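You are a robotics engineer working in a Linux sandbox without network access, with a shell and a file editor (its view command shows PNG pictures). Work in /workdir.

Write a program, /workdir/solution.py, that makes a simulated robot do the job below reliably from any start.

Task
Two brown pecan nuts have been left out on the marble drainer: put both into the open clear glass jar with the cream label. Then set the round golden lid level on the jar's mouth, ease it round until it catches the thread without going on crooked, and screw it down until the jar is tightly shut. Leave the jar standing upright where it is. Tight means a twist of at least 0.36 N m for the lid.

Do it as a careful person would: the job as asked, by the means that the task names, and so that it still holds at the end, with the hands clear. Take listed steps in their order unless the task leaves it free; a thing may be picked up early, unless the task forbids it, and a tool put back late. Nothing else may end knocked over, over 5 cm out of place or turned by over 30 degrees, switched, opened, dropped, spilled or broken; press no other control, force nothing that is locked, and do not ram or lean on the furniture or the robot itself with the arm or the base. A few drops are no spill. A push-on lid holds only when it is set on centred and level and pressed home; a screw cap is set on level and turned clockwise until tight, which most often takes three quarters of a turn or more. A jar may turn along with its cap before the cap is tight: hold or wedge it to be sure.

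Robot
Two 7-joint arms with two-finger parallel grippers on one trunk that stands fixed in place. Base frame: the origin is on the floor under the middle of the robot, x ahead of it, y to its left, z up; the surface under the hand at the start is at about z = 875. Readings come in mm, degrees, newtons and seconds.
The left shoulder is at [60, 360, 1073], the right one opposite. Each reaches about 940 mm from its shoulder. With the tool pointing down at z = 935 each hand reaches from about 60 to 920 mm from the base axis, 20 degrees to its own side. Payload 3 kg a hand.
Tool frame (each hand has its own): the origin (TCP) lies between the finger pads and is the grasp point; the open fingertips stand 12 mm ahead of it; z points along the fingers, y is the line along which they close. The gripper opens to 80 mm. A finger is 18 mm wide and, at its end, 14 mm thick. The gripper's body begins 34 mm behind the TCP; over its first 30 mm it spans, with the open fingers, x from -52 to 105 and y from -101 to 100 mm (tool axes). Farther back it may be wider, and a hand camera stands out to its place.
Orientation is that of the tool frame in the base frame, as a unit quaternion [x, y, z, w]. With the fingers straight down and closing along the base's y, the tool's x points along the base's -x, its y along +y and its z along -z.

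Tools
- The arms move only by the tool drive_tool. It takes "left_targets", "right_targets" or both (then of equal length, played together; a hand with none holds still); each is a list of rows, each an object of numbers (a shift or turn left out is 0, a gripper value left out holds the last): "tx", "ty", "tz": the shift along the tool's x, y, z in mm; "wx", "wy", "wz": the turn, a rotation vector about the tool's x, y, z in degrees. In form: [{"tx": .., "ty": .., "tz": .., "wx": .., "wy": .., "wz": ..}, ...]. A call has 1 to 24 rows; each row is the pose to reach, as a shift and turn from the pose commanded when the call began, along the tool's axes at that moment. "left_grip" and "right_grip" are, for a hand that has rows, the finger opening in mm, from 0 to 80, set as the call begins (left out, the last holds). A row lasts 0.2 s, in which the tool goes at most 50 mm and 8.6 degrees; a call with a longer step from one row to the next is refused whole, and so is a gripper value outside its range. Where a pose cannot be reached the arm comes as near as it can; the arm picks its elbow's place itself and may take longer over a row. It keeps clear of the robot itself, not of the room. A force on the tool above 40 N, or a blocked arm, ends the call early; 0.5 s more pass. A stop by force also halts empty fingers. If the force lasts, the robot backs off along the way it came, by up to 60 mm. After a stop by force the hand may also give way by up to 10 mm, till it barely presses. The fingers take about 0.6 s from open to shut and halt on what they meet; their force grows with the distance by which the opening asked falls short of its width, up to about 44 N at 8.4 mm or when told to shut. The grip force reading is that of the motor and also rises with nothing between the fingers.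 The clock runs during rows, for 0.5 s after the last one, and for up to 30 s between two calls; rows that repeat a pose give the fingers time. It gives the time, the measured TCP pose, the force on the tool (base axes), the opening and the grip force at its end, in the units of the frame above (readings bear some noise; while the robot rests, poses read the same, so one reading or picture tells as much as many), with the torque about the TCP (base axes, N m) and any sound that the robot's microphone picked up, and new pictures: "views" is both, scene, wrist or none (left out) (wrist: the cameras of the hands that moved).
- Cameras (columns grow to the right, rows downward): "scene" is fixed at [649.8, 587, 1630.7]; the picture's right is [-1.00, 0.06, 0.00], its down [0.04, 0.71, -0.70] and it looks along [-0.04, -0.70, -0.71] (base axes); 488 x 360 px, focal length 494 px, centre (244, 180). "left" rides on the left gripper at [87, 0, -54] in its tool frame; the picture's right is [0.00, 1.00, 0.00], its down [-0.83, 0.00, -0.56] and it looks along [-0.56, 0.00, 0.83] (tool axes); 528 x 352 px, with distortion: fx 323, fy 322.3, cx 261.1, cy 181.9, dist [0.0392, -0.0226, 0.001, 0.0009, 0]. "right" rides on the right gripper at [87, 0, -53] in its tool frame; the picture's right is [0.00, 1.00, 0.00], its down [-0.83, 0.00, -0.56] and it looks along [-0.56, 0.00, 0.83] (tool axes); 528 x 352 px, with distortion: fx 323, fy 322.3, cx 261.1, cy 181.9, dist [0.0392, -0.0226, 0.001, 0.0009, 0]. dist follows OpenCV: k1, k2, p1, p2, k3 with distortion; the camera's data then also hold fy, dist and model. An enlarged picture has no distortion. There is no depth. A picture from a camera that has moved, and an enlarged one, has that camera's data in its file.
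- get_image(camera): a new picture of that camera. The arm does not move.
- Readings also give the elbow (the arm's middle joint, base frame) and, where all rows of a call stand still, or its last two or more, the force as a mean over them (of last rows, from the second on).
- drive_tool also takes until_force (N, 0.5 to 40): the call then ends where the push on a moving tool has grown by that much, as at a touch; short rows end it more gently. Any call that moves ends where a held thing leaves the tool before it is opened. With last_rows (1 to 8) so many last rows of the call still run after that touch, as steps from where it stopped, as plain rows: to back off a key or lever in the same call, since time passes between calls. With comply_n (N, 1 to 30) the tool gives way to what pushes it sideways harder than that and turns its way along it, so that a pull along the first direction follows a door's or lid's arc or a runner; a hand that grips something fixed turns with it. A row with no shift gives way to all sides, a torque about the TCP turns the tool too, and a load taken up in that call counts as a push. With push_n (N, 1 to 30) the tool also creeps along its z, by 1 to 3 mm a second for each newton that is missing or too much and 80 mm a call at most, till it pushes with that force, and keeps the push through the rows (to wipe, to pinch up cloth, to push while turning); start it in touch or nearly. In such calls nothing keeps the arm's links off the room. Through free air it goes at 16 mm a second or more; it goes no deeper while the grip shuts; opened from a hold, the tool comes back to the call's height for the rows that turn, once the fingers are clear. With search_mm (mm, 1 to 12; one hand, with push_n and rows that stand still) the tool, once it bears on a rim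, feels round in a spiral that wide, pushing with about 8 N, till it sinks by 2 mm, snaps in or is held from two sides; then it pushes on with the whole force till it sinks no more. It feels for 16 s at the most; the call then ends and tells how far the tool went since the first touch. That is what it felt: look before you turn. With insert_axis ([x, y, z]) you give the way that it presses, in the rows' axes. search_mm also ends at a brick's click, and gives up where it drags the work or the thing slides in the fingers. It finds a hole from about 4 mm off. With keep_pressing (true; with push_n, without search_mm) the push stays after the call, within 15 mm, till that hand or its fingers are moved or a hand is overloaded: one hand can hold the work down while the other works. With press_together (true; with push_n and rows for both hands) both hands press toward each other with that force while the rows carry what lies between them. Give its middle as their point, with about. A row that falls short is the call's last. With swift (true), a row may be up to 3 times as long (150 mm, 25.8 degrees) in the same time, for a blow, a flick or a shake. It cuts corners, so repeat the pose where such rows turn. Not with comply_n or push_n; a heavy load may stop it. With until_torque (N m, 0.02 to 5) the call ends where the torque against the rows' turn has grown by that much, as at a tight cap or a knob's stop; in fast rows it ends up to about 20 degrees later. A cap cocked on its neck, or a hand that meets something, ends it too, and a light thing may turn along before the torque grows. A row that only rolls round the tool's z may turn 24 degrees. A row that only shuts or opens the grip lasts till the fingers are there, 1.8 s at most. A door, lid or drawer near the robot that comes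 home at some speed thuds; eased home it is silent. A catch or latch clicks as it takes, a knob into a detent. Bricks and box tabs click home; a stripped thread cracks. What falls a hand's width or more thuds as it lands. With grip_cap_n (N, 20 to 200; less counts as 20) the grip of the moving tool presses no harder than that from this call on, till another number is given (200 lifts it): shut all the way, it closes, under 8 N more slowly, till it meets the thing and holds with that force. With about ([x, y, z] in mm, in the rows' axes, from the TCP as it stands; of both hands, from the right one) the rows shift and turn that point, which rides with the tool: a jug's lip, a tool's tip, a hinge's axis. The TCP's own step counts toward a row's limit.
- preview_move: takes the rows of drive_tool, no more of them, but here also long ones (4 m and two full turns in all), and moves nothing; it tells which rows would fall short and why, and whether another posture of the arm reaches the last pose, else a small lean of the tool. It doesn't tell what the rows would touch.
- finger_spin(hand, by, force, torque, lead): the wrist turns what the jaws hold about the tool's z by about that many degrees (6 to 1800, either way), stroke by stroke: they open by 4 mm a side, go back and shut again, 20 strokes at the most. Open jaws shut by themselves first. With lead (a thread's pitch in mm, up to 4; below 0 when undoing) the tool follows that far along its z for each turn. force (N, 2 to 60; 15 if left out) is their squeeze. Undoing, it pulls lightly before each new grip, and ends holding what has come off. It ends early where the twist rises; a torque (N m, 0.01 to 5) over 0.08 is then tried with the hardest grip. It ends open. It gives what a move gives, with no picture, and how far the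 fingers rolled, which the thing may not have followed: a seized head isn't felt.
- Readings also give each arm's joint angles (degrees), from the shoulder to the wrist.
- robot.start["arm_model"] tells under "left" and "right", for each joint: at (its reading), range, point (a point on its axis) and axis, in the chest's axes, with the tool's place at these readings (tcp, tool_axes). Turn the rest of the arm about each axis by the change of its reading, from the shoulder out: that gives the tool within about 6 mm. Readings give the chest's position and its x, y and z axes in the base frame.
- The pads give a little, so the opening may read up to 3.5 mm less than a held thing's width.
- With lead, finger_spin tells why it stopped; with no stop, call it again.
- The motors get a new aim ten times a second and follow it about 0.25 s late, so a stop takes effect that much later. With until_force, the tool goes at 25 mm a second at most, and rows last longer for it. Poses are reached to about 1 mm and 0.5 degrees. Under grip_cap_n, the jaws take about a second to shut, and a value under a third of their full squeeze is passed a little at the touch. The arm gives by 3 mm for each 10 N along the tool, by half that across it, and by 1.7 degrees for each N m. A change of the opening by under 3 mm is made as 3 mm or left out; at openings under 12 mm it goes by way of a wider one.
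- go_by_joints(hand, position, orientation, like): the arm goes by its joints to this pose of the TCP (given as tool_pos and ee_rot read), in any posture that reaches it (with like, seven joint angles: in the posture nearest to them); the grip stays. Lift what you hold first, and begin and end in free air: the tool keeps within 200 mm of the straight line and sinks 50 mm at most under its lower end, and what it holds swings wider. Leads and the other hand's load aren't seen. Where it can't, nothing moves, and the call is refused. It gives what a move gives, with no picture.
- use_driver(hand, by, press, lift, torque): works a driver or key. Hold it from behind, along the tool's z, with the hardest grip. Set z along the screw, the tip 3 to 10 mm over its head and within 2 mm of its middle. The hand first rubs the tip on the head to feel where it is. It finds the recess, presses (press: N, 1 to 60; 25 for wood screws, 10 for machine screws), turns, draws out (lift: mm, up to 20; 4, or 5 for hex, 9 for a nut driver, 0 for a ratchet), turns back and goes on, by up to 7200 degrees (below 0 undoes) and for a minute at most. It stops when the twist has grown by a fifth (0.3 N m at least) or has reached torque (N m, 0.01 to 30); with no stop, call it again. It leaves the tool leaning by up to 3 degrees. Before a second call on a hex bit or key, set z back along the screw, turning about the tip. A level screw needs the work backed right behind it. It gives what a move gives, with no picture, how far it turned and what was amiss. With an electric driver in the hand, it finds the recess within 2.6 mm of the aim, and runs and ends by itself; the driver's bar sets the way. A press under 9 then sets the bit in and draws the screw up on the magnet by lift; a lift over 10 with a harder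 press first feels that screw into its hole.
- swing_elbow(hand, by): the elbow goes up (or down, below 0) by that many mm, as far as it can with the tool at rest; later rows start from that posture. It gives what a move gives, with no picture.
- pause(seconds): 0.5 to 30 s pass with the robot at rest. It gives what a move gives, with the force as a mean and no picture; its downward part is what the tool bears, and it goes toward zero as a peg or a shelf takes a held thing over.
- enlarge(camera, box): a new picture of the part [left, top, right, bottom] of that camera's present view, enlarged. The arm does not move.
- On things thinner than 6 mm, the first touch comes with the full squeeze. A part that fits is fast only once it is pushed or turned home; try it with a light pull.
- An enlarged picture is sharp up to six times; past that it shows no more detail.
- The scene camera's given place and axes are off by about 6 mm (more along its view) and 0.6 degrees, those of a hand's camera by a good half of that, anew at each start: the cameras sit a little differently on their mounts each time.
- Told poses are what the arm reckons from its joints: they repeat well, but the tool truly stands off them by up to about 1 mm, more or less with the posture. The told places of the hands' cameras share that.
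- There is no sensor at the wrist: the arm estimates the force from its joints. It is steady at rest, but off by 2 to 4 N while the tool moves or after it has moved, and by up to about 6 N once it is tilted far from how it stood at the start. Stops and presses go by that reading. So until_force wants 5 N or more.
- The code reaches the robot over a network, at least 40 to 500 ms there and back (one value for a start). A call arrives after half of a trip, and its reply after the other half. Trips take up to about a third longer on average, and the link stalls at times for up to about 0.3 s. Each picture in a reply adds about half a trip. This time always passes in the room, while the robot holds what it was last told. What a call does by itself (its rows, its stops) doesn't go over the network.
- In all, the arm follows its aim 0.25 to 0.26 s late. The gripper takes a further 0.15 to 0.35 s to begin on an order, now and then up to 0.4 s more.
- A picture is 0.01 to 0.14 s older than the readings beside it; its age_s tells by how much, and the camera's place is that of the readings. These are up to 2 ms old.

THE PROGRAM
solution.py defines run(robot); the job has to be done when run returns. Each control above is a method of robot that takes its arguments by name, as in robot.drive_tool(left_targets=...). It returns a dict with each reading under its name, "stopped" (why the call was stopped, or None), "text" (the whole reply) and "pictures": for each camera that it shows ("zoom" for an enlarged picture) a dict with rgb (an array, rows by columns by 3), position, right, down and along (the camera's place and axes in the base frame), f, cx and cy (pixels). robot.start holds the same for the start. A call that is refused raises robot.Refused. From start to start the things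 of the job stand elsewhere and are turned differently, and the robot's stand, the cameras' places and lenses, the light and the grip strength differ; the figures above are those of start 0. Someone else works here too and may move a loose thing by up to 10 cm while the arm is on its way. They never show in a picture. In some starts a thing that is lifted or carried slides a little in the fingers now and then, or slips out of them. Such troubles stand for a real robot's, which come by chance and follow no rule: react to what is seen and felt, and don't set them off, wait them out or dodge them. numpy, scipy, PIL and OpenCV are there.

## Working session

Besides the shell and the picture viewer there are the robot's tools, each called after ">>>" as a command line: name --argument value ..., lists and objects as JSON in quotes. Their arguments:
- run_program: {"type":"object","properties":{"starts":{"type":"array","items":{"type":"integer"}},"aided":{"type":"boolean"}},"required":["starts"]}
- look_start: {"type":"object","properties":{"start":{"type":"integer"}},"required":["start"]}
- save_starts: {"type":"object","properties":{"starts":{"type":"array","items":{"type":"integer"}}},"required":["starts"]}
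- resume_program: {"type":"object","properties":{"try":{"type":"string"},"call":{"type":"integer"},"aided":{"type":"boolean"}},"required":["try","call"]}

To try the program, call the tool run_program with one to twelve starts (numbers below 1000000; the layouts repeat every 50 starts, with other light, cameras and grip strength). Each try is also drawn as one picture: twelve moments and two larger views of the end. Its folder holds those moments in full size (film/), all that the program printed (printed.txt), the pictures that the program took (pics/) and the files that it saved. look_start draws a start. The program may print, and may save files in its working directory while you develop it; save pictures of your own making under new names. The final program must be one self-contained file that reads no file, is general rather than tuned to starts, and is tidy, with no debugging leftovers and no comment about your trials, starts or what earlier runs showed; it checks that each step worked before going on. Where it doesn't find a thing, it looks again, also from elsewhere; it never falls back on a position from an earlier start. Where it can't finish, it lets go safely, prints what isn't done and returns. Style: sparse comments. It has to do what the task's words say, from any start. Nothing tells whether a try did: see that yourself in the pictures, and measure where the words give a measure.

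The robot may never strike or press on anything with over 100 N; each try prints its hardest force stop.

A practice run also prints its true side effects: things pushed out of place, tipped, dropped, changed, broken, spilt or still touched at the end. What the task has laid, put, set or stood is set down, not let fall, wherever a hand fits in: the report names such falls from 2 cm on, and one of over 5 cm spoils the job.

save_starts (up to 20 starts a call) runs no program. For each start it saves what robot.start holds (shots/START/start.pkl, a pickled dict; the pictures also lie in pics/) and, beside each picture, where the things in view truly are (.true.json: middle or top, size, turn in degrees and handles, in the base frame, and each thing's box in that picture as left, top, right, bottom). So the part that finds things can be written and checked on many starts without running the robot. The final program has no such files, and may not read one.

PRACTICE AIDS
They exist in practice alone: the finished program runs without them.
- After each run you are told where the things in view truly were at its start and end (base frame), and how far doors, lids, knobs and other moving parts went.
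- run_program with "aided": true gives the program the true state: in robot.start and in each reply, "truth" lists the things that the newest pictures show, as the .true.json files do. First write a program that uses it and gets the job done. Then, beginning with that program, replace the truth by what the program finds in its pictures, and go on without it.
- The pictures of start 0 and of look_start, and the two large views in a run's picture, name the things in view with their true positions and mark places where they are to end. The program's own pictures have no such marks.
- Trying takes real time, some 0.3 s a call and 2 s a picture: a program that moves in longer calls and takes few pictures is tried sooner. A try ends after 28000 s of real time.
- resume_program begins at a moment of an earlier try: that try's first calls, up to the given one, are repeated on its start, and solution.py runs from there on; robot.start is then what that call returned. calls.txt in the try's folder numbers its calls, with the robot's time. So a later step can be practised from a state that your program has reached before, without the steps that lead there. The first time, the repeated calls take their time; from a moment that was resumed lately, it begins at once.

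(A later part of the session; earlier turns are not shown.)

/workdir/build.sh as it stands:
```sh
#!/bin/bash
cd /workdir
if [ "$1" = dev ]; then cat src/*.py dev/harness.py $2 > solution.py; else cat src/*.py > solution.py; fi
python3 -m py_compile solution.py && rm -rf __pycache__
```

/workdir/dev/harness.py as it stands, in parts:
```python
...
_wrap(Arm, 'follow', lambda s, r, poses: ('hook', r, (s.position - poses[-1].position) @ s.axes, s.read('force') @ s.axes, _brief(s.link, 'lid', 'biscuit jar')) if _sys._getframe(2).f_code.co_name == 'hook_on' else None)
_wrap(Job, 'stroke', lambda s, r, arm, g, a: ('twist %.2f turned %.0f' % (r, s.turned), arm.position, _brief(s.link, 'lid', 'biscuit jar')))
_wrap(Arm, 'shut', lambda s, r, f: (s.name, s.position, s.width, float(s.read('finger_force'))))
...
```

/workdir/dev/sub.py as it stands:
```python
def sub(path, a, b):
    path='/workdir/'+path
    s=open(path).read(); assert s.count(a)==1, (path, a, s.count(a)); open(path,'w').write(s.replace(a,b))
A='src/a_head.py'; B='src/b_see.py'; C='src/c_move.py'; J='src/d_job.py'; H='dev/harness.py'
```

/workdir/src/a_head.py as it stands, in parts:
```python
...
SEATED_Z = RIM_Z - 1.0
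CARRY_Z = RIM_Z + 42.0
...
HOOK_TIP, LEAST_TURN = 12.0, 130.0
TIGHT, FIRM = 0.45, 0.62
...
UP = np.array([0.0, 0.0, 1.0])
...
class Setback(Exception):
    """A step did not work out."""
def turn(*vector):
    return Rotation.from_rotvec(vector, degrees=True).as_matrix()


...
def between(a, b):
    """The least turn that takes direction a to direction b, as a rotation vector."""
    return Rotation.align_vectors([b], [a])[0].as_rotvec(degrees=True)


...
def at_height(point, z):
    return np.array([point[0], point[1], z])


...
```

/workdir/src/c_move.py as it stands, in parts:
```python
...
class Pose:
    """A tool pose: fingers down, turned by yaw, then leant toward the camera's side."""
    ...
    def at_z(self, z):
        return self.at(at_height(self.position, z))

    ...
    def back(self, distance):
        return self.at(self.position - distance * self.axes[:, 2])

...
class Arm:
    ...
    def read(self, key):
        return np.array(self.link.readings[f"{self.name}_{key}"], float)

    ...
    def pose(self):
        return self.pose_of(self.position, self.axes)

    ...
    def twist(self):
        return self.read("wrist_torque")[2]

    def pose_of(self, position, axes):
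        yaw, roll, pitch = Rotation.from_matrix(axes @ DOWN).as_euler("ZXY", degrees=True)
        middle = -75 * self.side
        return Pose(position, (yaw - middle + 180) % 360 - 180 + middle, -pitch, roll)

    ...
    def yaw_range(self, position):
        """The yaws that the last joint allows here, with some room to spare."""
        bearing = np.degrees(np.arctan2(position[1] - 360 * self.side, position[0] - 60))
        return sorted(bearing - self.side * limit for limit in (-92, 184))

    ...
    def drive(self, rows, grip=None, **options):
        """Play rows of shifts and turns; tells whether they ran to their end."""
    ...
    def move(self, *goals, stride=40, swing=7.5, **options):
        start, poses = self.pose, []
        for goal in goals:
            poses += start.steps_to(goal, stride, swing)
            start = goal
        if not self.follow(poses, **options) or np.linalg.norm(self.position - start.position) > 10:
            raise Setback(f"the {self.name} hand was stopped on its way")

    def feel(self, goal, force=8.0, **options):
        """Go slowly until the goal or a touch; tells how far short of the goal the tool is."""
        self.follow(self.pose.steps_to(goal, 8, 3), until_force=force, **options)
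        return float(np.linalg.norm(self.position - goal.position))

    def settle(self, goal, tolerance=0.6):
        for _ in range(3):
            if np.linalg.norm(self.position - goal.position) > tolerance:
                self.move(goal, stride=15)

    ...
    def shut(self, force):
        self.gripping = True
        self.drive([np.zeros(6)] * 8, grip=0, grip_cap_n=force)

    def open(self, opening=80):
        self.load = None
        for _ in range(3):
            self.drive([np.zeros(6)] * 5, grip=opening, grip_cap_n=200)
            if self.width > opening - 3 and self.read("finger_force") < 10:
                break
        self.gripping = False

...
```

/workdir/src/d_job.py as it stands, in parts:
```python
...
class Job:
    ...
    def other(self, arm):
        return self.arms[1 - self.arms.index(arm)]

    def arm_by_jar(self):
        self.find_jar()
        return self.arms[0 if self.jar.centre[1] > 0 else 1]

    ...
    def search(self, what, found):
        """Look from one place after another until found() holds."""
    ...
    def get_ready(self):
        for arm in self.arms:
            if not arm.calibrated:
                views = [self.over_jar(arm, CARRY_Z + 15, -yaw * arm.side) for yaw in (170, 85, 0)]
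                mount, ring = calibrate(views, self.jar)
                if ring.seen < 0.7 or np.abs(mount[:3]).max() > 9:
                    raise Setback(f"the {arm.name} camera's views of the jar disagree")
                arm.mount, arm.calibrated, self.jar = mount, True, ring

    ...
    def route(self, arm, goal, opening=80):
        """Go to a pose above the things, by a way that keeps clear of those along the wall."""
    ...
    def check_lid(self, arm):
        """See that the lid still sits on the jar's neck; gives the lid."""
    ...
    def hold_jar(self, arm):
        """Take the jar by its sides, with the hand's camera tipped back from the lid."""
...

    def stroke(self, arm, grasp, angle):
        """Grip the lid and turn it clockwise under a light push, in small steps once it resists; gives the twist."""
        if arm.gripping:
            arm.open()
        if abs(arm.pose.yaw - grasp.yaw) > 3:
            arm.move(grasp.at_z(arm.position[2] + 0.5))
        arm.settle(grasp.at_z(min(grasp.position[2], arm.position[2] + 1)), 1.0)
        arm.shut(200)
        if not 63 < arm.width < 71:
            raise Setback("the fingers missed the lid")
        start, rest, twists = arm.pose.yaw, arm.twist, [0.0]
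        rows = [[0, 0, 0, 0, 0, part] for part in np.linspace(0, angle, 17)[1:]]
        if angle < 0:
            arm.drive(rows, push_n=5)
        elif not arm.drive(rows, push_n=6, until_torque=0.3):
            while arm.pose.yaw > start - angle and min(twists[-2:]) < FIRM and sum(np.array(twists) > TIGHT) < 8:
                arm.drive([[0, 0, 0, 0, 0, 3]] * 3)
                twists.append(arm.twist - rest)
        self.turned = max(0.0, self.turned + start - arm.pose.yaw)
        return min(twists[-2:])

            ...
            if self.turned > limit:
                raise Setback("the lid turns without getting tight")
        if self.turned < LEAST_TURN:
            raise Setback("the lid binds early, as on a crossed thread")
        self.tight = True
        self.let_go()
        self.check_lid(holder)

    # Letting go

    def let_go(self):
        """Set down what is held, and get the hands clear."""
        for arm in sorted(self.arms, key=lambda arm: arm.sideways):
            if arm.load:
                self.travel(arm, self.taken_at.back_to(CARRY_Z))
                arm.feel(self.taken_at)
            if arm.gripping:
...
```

```bash
cd /workdir && cat runs/030_start19/log.txt | cut -c1-260
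```

```text
   start 7 [480.7 -40.6 987.8] y216 l1 r-1 F [ 2.5 -2.6  0.7] T [0.01, -0.03, 0.34] o -0.10 lid(481,-40,983 y-86 t2) bis(479,-41,930 y61 t2)
   tilted [481.6 -39.9 993.9] y219 l1 r-9 F [ 0.6 -2.9 -0.2] T [-0.18, 0.15, 0.1] o -0.18 lid(481,-39,989 y-83 t8) bis(479,-40,930 y62 t2)
   turn 0 True [482.  -40.  988.5] y194 l1 r-8 F [ 0.2 -8.1 17. ] T [-0.4, -0.06, 0.22] o -0.39 lid(481,-40,985 y-109 t6) bis(479,-40,930 y61 t2)
   turn 1 True [481.4 -40.1 987.8] y169 l0 r-8 F [ 0.8 -9.9 14.7] T [-0.32, 0.24, 0.18] o -0.33 lid(481,-40,985 y-134 t5) bis(479,-40,930 y61 t2)
   #4 t=187.8 drive_tool ['stopped in row 4 (right hand): the torque grew by the amount asked; the commanded pose is now the measured one']
   turn 2 False [481.4 -39.9 985.6] y159 l0 r-8 F [ 1.  -1.4 -0.6] T [0.15, 0.12, 0.23] o -0.17 lid(481,-40,984 y-151 t4) bis(479,-40,930 y61 t2)
   #5 t=189.3 drive_tool ['stopped in row 3 (right hand): the torque grew by the amount asked; the commanded pose is now the measured one']
   turn 3 False [481.3 -40.2 985.2] y148 l-0 r-8 F [ 0.9 -1.5  0.5] T [0.06, 0.07, 0.15] o -0.15 lid(481,-40,984 y-161 t3) bis(480,-40,930 y60 t1)
   pull [481.4 -40.3 991.2] y148 l-0 r-8 F [ 1.4 -1.  -0.3] T [0.04, 0.02, 0.05] o -0.19 lid(481,-40,990 y-161 t3) bis(480,-39,930 y60 t1)
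   back [481.7 -40.6 990.6] y220 l-0 r-8 F [2.2 0.  0.1] T [-0.1, 0.06, 0.15] o -0.14 lid(482,-41,989 y-89 t4) bis(480,-39,930 y60 t1)
   lift [482.  -40.5 993.2] y220 l-0 r-8 F [ 0.7 -0.8  0.6] T [0.03, 0.09, 0.0] o 0.03 lid(482,-41,992 y-89 t4) bis(480,-39,930 y60 t1)
   home [480.8 -40.1 993.2] y216 l1 r-1 F [ 1.1 -0.1 -1.6] T [0.08, 0.08, 0.17] o 0.00 lid(480,-41,992 y-94 t4) bis(480,-40,930 y60 t1)
   start 4.5 [480.8 -40.1 993.2] y216 l1 r-1 F [ 1.1 -0.1 -1.6] T [0.08, 0.08, 0.17] o 0.00 lid(480,-41,992 y-94 t4) bis(480,-40,930 y60 t1)
   tilted [481.2 -40.3 993.2] y219 l1 r-6 F [0.5 0.7 0.4] T [-0.2, 0.0, 0.06] o -0.13 lid(481,-41,992 y-91 t3) bis(480,-40,930 y60 t1)
   turn 0 True [481.3 -39.1 984. ] y194 l0 r-5 F [-2.4 -5.  18.7] T [-0.61, -0.41, 0.25] o -0.38 lid(481,-39,983 y-116 t2) bis(479,-39,930 y61 t2)
   turn 1 True [481.  -39.8 983.5] y169 l0 r-5 F [ 2.2 -4.2 15.6] T [-0.43, 0.23, 0.23] o -0.50 lid(481,-40,982 y-141 t2) bis(479,-39,930 y60 t2)
   turn 2 True [481.1 -39.7 982.7] y144 l1 r-5 F [ 1.6 -7.  16.6] T [-0.4, 0.42, 0.26] o -0.46 lid(481,-40,982 y-166 t1) bis(480,-39,930 y61 t1)
   #14 t=205.9 drive_tool ['stopped in row 5 (right hand): the torque grew by the amount asked; the commanded pose is now the measured one']
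   turn 3 False [481.2 -40.5 982.1] y124 l0 r-5 F [ 1.7 -0.5  0. ] T [0.0, 0.26, 0.1] o -0.25 lid(481,-40,982 y175 t1) bis(480,-39,930 y60 t1)
   pull [481.6 -40.4 984.9] y124 l0 r-5 F [ 1.9 -2.2 -9.6] T [0.01, 0.17, 0.14] o -0.16 lid(481,-40,984 y175 t1) bis(480,-39,932 y60 t1)
   back [481.1 -40.1 988. ] y221 l0 r-5 F [ 0.5 -1.  -0.3] T [0.0, 0.14, 0.21] o -0.08 lid(481,-41,987 y-89 t0) bis(480,-39,930 y60 t1)
   lift [481.1 -39.9 992.8] y221 l0 r-5 F [ 1.7 -1.6 -1.4] T [0.06, 0.18, 0.0] o -0.07 lid(481,-41,992 y-89 t0) bis(480,-39,930 y60 t1)
   home [480.7 -40.2 994. ] y216 l1 r-2 F [-1.3 -1.4  1.3] T [0.14, -0.02, 0.06] o -0.18 lid(480,-41,993 y-94 t4) bis(480,-39,930 y60 t1)
   start 3 [480.7 -40.2 994. ] y216 l1 r-2 F [-1.3 -1.4  1.3] T [0.14, -0.02, 0.06] o -0.18 lid(480,-41,993 y-94 t4) bis(480,-39,930 y60 t1)
   tilted [480.9 -40.9 993.2] y219 l1 r-5 F [ 1.  -0.2 -0.3] T [0.02, 0.14, 0.16] o -0.18 lid(480,-42,993 y-91 t1) bis(480,-39,930 y60 t1)
   turn 0 True [481.  -39.6 982.7] y194 l1 r-4 F [ 2.9 -0.7  6.2] T [0.04, 0.27, 0.24] o -0.34 lid(481,-40,983 y-116 t1) bis(480,-40,930 y60 t1)
   turn 1 True [481.4 -40.  982.2] y169 l1 r-4 F [ 1.7 -3.5 18.9] T [-0.4, 0.32, 0.23] o -0.53 lid(481,-40,982 y-140 t1) bis(480,-39,930 y60 t1)
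   turn 2 True [481.6 -40.1 982.1] y144 l1 r-4 F [ 0.8 -6.8 16.2] T [-0.31, 0.27, 0.24] o -0.43 lid(481,-40,982 y-165 t1) bis(480,-39,930 y60 t1)
   #23 t=223.1 drive_tool ['stopped in row 5 (right hand): the torque grew by the amount asked; the commanded pose is now the measured one']
   turn 3 False [481.5 -40.5 981.6] y124 l0 r-4 F [ 1.4 -0.6 -0.4] T [-0.18, 0.04, 0.04] o -0.35 lid(481,-40,982 y175 t1) bis(480,-39,930 y59 t1)
   pull [481.9 -40.3 984.3] y124 l0 r-4 F [  1.1  -1.7 -10.2] T [-0.09, -0.1, 0.04] o -0.30 lid(481,-40,984 y175 t1) bis(481,-39,932 y59 t1)
   back [481.7 -40.4 987.1] y220 l0 r-4 F [-1.  -0.8 -1.3] T [0.14, -0.07, -0.03] o -0.31 lid(481,-41,987 y-89 t0) bis(481,-39,932 y62 t1)
   lift [481.5 -40.6 993.4] y220 l0 r-4 F [ 0.3 -0.9 -1.3] T [0.19, 0.04, -0.01] o -0.32 lid(481,-41,993 y-89 t0) bis(480,-39,932 y62 t1)
   home [480.6 -40.2 992.7] y216 l1 r-1 F [ 1.6 -0.3 -0.8] T [0.06, 0.28, 0.18] o -0.17 lid(480,-41,993 y-94 t3) bis(480,-40,932 y62 t1)
```

```bash
cd /workdir && cat > dev/disturb.py <<'EOF'
import sys, re, glob, numpy as np
for run in sorted(glob.glob('/workdir/runs/%s*' % sys.argv[1])):
    known = []; out = []
    for line in open(run + '/track.txt'):
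        head = line[:line.index(' w')+6]
        tool = np.array([float(v) for v in re.search(r'\[(.*?)\]', line).group(1).split()])
        items = [(n, np.array([int(x), int(y), int(z)]), int(yaw), int(t)) for n, x, y, z, yaw, t in re.findall(r'(\w+)\((-?\d+),(-?\d+),(-?\d+) y(-?\d+) t(\d+)\)', line)]
        jar = [p for n, p, *_ in items if n == 'bis']
        for n, p, yaw, t in items:
            if p[2] > 935: continue
            if n == 'pec' and any(k == 'bis' and np.hypot(*(q - p)[:2]) < 36 for k, q in known + [('bis', j) for j in jar]): continue
            if not any(k == n and np.linalg.norm(q - p) < 9 for k, q in known):
                known.append((n, p)); out.append('%s:%s%s t%d' % (head.split()[0], n, p, t))
    print(run.split('/')[-1], len(out), *(out if len(out) > 4 else []))
EOF
python3 dev/disturb.py 029; python3 dev/disturb.py 01;  python3 dev/disturb.py 020; python3 dev/disturb.py 021; python3 dev/disturb.py 022
```

```text
029_start0 5 #1:bis[565  59 929] t0 #1:pec[615 -36 887] t0 #1:pec[752 144 887] t0 #2:lid[700 -20 882] t0 #105:bis[575  61 930] t1
029_start1 4
029_start14 5 #1:bis[566 128 929] t0 #1:pec[697 -77 887] t0 #1:pec[640 269 887] t0 #2:lid[650  30 882] t0 #107:bis[557 128 930] t1
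029_start15 4
029_start2 4
029_start3 6 #1:bis[499 -34 929] t0 #1:pec[ 644 -267  887] t0 #1:pec[522 152 887] t0 #2:lid[650 -70 882] t0 #104:bis[494 -42 932] t8 #111:bis[508 -34 929] t0
029_start4 4
029_start5 4
029_start6 4
029_start7 4
029_start8 4
029_start9 5 #1:bis[584 -82 929] t0 #1:lid[700 -20 882] t0 #1:pec[ 613 -184  887] t0 #1:pec[750 128 887] t0 #101:bis[597 -79 930] t2Traceback (most recent call last):
  File "/workdir/dev/disturb.py", line 4, in <module>
    for line in open(run + '/track.txt'):
                ~~~~^^^^^^^^^^^^^^^^^^^^
FileNotFoundError: [Errno 2] No such file or directory: '/workdir/runs/010_start5/track.txt'
Traceback (most recent call last):
  File "/workdir/dev/disturb.py", line 4, in <module>
    for line in open(run + '/track.txt'):
                ~~~~^^^^^^^^^^^^^^^^^^^^
FileNotFoundError: [Errno 2] No such file or directory: '/workdir/runs/020_start7/track.txt'
Traceback (most recent call last):
  File "/workdir/dev/disturb.py", line 4, in <module>
    for line in open(run + '/track.txt'):
                ~~~~^^^^^^^^^^^^^^^^^^^^
FileNotFoundError: [Errno 2] No such file or directory: '/workdir/runs/021_start2/track.txt'
Traceback (most recent call last):
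  File "/workdir/dev/disturb.py", line 4, in <module>
    for line in open(run + '/track.txt'):
                ~~~~^^^^^^^^^^^^^^^^^^^^
FileNotFoundError: [Errno 2] No such file or directory: '/workdir/runs/022_start14/track.txt'
```

```bash
cd /workdir && cut -c1-200 runs/029_start5/log.txt | head -60; grep -h "fit in set_lid_on\|count_nuts" runs/029_*/log.txt | cut -c1-150
```

```text
#3 t=3.7 look l [ 450.    0. 1230.] y0 l-0 w80 q3 16: ring[-0.4 -0.3](0.81) lid[ 3.7 -0.3  0.2](0.72) nut[ 1.1 -3.9](0.83)y-2 nut[4.  5.4](1.00)y-2
#6 t=10.4 look l [ 544.  -76. 1040.] y-170 l-0 w80 q3 24: ring[4.4 1.5](1.00)
#8 t=13.8 look l [ 549.  -75. 1040.] y-85 l-0 w80 q3 13: ring[0.3 4.3](1.00) lid[3.5 3.  2.3](0.94) nut[ 1.9 -5.1](1.00)y-1
#10 t=17.5 look l [ 546.  -71. 1040.] y-0 l0 w80 q3 4: ring[-3.7  0.8](0.88) lid[3.7 1.1 1.4](0.56)
   change_posture left [ 330.  440. 1200.] [-18. -51.   1. 143.   1.  88. -18.]
#15 t=30.0 look r [ 545.  -74. 1040.] y170 l-0 w80 q3 8: ring[-0.8  2.3](0.96)
#17 t=33.5 look r [ 544.  -74. 1040.] y85 l-0 w80 q3 9: ring[1.4 0.2](0.93) lid[2.2 0.6 0.7](0.93) nut[1.6 4.1](0.69)y6
#19 t=37.1 look r [ 547.  -76. 1040.] y-0 l-0 w80 q3 11: ring[-1.  -2.9](1.00) lid[ 0.4 -2.6  0.3](0.54)
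   get_ready [array([-0.2, -0.9,  8.2]), array([ 2.4, -1.7,  1. ])] ring[-1.6 -0.2](0.96) [0.2 0.5 0. ]
   plan_grasp right [ 586.9 -263.1  890. ] -4 0 46 room 45.8
#21 t=39.7 look r [ 587. -264. 1025.] y-4 l0 w46 q3 19: nut[-0.5  0.7](0.90)y-2
   plan_grasp right [ 584.5 -257.3  890. ] -5 0 46 room 39.5
#24 t=45.5 look r [ 584. -258.  935.] y-5 l-0 w46 q3 24: nut[-0.4  0.2](0.85)y-4
   shut right [ 584.5 -258.2  890.1] 21.2 17.3
#32 t=58.7 look r [ 544.  -76. 1025.] y-5 l-0 w21 q3 13: ring[-1.7 -0.4](1.00)
   #36 fit in put_nut_in ring[-2.1 -0.1](0.58) moved [-0.3  0.2  0.5] tilt [0.2 0.5]
   #37 t=64.8 drive_tool ['heard: thud']
#40 t=67.4 look r [ 609.  -82. 1064.] y-5 l-18 w80 q3 16: ring[-1.1 -0.3](1.00) lid[ 0.2 -0.2  0.4](0.92)
   count_nuts 1 0.99
   plan_grasp left [686.6 160.1 890. ] -39 0 62 room 17.7
   change_posture right [ 330. -440. 1200.] [-18. -51.   1. 143.   1.  88. -18.]
#44 t=77.3 look l [ 687.  159. 1026.] y-39 l0 w62 q3 20: lid[0.1 0.3 0.2](0.54) nut[0.7 1. ](0.83)y0
   plan_grasp left [685.7 157.  890.9] 33 6 46 room 14.3
   plan_grasp left [685.7 157.  890.9] 33 6 46 room 14.3
#46 t=81.3 look l [ 674.  150. 1025.] y33 l6 w46 q3 9: nut[1.1 1.5](0.90)y-3
   plan_grasp left [686.1 157.5 892.2] 42 18 46 room 14.3
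#49 t=87.8 look l [676. 148. 935.] y42 l18 w46 q3 6: nut[2.2 2.7](0.79)y-6
   shut left [687.4 158.9 891.8] 21.2 20.2
#55 t=99.4 look l [ 544.  -76. 1026.] y42 l-0 w21 q3 17: ring[-0.   1.3](0.89) lid[2.  1.5 0.1](0.65)
   #58 fit in put_nut_in ring[-0.3  0.9](0.47) moved [-0.3 -0.4 -0.1] tilt [0.2 0.5]
#63 t=113.4 look r [ 611.  -75. 1065.] y-0 l-18 w80 q3 30: ring[-0.9 -0. ](1.00) lid[0.5 0.1 0.5](0.93)
   count_nuts 2 2.11
   plan_grasp right [650.5 -69.9 890. ] 150 0 80 room 14.9
#66 t=119.5 look r [ 650.  -70. 1024.] y150 l0 w80 q3 53: lid[-1.2  0.4  0.6](0.69)
   plan_grasp right [648.8 -69.6 890. ] 150 0 80 room 13.9
#69 t=125.2 look r [648. -70. 935.] y150 l0 w80 q3 48: lid[-0.9  0.4  0.7](0.88)
   shut right [649.1 -69.1 890.3] 67.2 29.2
#75 t=135.2 look r [ 519.  -61. 1032.] y150 l12 w67 q3 72: ring[-1.2  0.1](0.81)
   #75 fit in set_lid_on lid[-1.1  0.1  0.6](0.33) moved [-0.3  0.7  0.6] tilt [5.8 9.8]
   follow hook True [ 0.4 -0.  -0.5] [ 0.5  0.9 -0.2] lid(554,-80,992 y-91 t13) bis(545,-76,929 y46 t0)
   follow hook True [-0.   0.1 -0. ] [1.7 0.7 0. ] lid(545,-76,992 y-91 t13) bis(544,-75,929 y46 t1)
   follow hook True [ 0.1 -0.2 -0.3] [ 1.3  0.1 -1.2] lid(543,-74,985 y-90 t1) bis(544,-75,929 y46 t1)
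   #81 t=143.9 drive_tool ['stopped in row 3 (right hand): the force on the tool changed by as much as was asked; the commanded pose now l']
   follow hook False [ -1.   -0.5 -10. ] [ 0.6  0.2 -1.2] lid(544,-74,982 y-90 t0) bis(544,-74,929 y46 t0)
   hook_on True [542.4 -73.7 989.5] lean 1 lid(544,-74,982 y-90 t0) bis(544,-74,929 y46 t0)
   #84 fit in check_lid cap[-1.5 -0.4  0.6](0.83) moved [-1.8  1.7  1.1] tilt [-0.1  0.7]
   change_posture right [ 330. -440. 1200.] [-18. -51.   1. 143.   1.  88. -18.]
   change_posture left [ 452.    5. 1170.] [  56.  -16.    2.  145. -113.   68.  -45.]
   #89 fit in check_lid cap[-0.   0.7 -0.7](0.79) moved [ 1.5  1.1 -0.1] tilt [0.1 0.5]
   #92 fit in check_lid cap[-0.1  0.2 -0.2](0.93) moved [-0.1 -0.5  0.4] tilt [0.  0.2]
   #97 fit in check_lid cap[-0.5  0.2 -0.1](0.94) moved [-0.4  0.   0.5] tilt [0.1 0.3]
   shut left [535.7 -74.1 954.9] 77.2 29.2
   #103 fit in check_lid cap[-1.6 -0.4 -0.3](0.94) moved [-1.1  0.3  0.2] tilt [0.2 0.3]
   shut right [541.9 -73.5 988.3] 66.6 28.8
   drive y213 F [10.5  7.1  4.3] Tz -0.82 other 0.67 lid(538,-77,983 y-85 t2) bis(540,-76,930 y48 t2)
   stroke twist 0.00 turned 0 [545.4 -71.  987.4] lid(538,-77,983 y-85 t2) bis(540,-76,930 y48 t2)
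   shut right [542.1 -73.7 987.5] 67.2 29.3
   #114 t=204.6 drive_tool ['stopped in row 8 (right hand): the torque grew by the amount asked; the commanded pose is now the measured one']
   drive y187 F [-1.4 -1.   1. ] Tz 0.21 other 0.22 lid(544,-73,982 y-113 t0) bis(544,-73,929 y47 t0)
   drive y184 F [-1.4 -0.9  0.2] Tz 0.27 other 0.13 lid(544,-73,982 y-116 t0) bis(544,-73,929 y47 t0)
   count_nuts 1 0.99
   count_nuts 2 1.97
   #73 fit in set_lid_on lid[0.6 0.9 0.5](0.33) moved [0.5 1.1 0.4] tilt [ -0.2 -11.5]
   count_nuts 1 0.72
   count_nuts 2 1.8
   #76 fit in set_lid_on lid[ 0.4 -1.  -0. ](0.35) moved [ 0.9 -0.9  0.3] tilt [ -0.4 -11.8]
   count_nuts 1 1.06
   count_nuts 2 1.79
   #76 fit in set_lid_on lid[-0.5 -1.7  0.6](0.35) moved [-0.7  1.   0.6] tilt [ 2.7 10.8]
   count_nuts 1 0.99
   count_nuts 2 2.05
   #70 fit in set_lid_on lid[-0.7 -0.7  0.3](0.33) moved [-0.5 -0.8  0.8] tilt [-6.  -9.5]
   count_nuts 1 1.04
   count_nuts 2 2.14
   #71 fit in set_lid_on lid[-0.6 -0.9 -0.1](0.31) moved [ 0.4 -0.5  0.2] tilt [  0.2 -12. ]
   count_nuts 1 1.08
   count_nuts 2 2.21
   #73 fit in set_lid_on lid[0.  0.8 0.2](0.35) moved [0.2 0.4 0.3] tilt [  3.2 -11.2]
   count_nuts 1 1.02
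   count_nuts 2 1.74
   #70 fit in set_lid_on lid[ 1.1 -0.2 -0.2](0.35) moved [0.2 0.3 0.1] tilt [ -0.4 -11.7]
   count_nuts 1 0.99
   count_nuts 2 2.11
   #75 fit in set_lid_on lid[-1.1  0.1  0.6](0.33) moved [-0.3  0.7  0.6] tilt [5.8 9.8]
   count_nuts 1 1.06
   count_nuts 2 2.06
   #66 fit in set_lid_on lid[ 0.9  0.7 -0.2](0.33) moved [0.2 0.8 0.1] tilt [ -0.5 -11.9]
   count_nuts 1 1.01
   count_nuts 2 2.1
   #76 fit in set_lid_on lid[1.3 0.5 0.3](0.32) moved [-0.  -0.4  0.2] tilt [ 8.1 -8.3]
   count_nuts 1 1.09
   count_nuts 2 2.08
   #73 fit in set_lid_on lid[0.3 0.7 0.5](0.35) moved [0.5 0.2 0.2] tilt [ -0.4 -12.3]
   count_nuts 1 1.05
   count_nuts 2 2.13
   #70 fit in set_lid_on lid[-0.2  0.1  0.4](0.35) moved [ 0.4 -0.1  0.5] tilt [ -3.1 -11.1]
```

```bash
cd /workdir && cat > /tmp/ed.py <<'EOF'
import sys; sys.path.insert(0,'/workdir/dev')
from sub import *
s=open('/workdir/'+J).read()
a=s.index('    def stroke(self, arm, grasp, angle):'); b=s.index('    # Letting go')
new='''    def stroke(self, arm, angle):
        """Turn the lid clockwise under a light push, in small steps once it resists; gives the twist."""
        arm.shut(200)
        if not 63 < arm.width < 71:
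            raise Setback("the fingers missed the lid")
        start, rest, twists = arm.pose.yaw, arm.twist, [0.0]
        rows = [[0, 0, 0, 0, 0, part] for part in np.linspace(0, angle, 17)[1:]]
        if not arm.drive(rows, push_n=6, until_torque=0.3):
            while arm.pose.yaw > start - angle and min(twists[-2:]) < FIRM and sum(np.array(twists) > TIGHT) < 8:
                arm.drive([[0, 0, 0, 0, 0, 3]] * 3)
                twists.append(arm.twist - rest)
        self.turned += start - arm.pose.yaw
        return min(twists[-2:])

    def screw_lid_down(self):
        arm = self.arm_by_jar()
        if not self.lid_on:
            return
        holder = self.other(arm)
        self.hold_jar(holder)
        above = Pose(at_height(self.jar.centre, 1100), -180 * arm.side)
        low, high = np.clip([above.yaw - 36, above.yaw + 36], *arm.yaw_range(above.position))
        self.route(arm, above)
        arm.move(above.at_z(CARRY_Z + 10), stride=20)
        lid = self.check_lid(arm)
        axes = turn(*between(UP, self.jar.normal)) @ Pose(np.zeros(3), high).axes
        grasp = arm.pose_of(at_height(lid.centre, SEATED_Z + 6), axes)
        arm.settle(grasp.back(25))
        if arm.feel(grasp) > 4:
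            raise Setback("the fingers met the lid")
        limit = self.turned + 600
        while self.stroke(arm, high - low) < TIGHT:
            if self.turned > limit:
                raise Setback("the lid turns without getting tight")
            grasp = grasp.at_z(SEATED_Z + 6 - min(3, self.turned / 90))
            arm.open()
            arm.move(grasp)
            arm.settle(grasp, 1.0)
        if self.turned < LEAST_TURN:
            raise Setback("the lid binds early, as on a crossed thread")
        self.tight = True
        self.let_go()
        self.check_lid(holder)

'''
open('/workdir/'+J,'w').write(s[:a]+new+s[b:])
sub(H,"lambda s, r, arm, g, a:","lambda s, r, arm, a:")
sub(J,"np.abs(mount[:3]).max() > 9","np.abs(mount[:3]).max() > 15")
EOF
python3 /tmp/ed.py; ./build.sh dev
```

```text
(no output)
```

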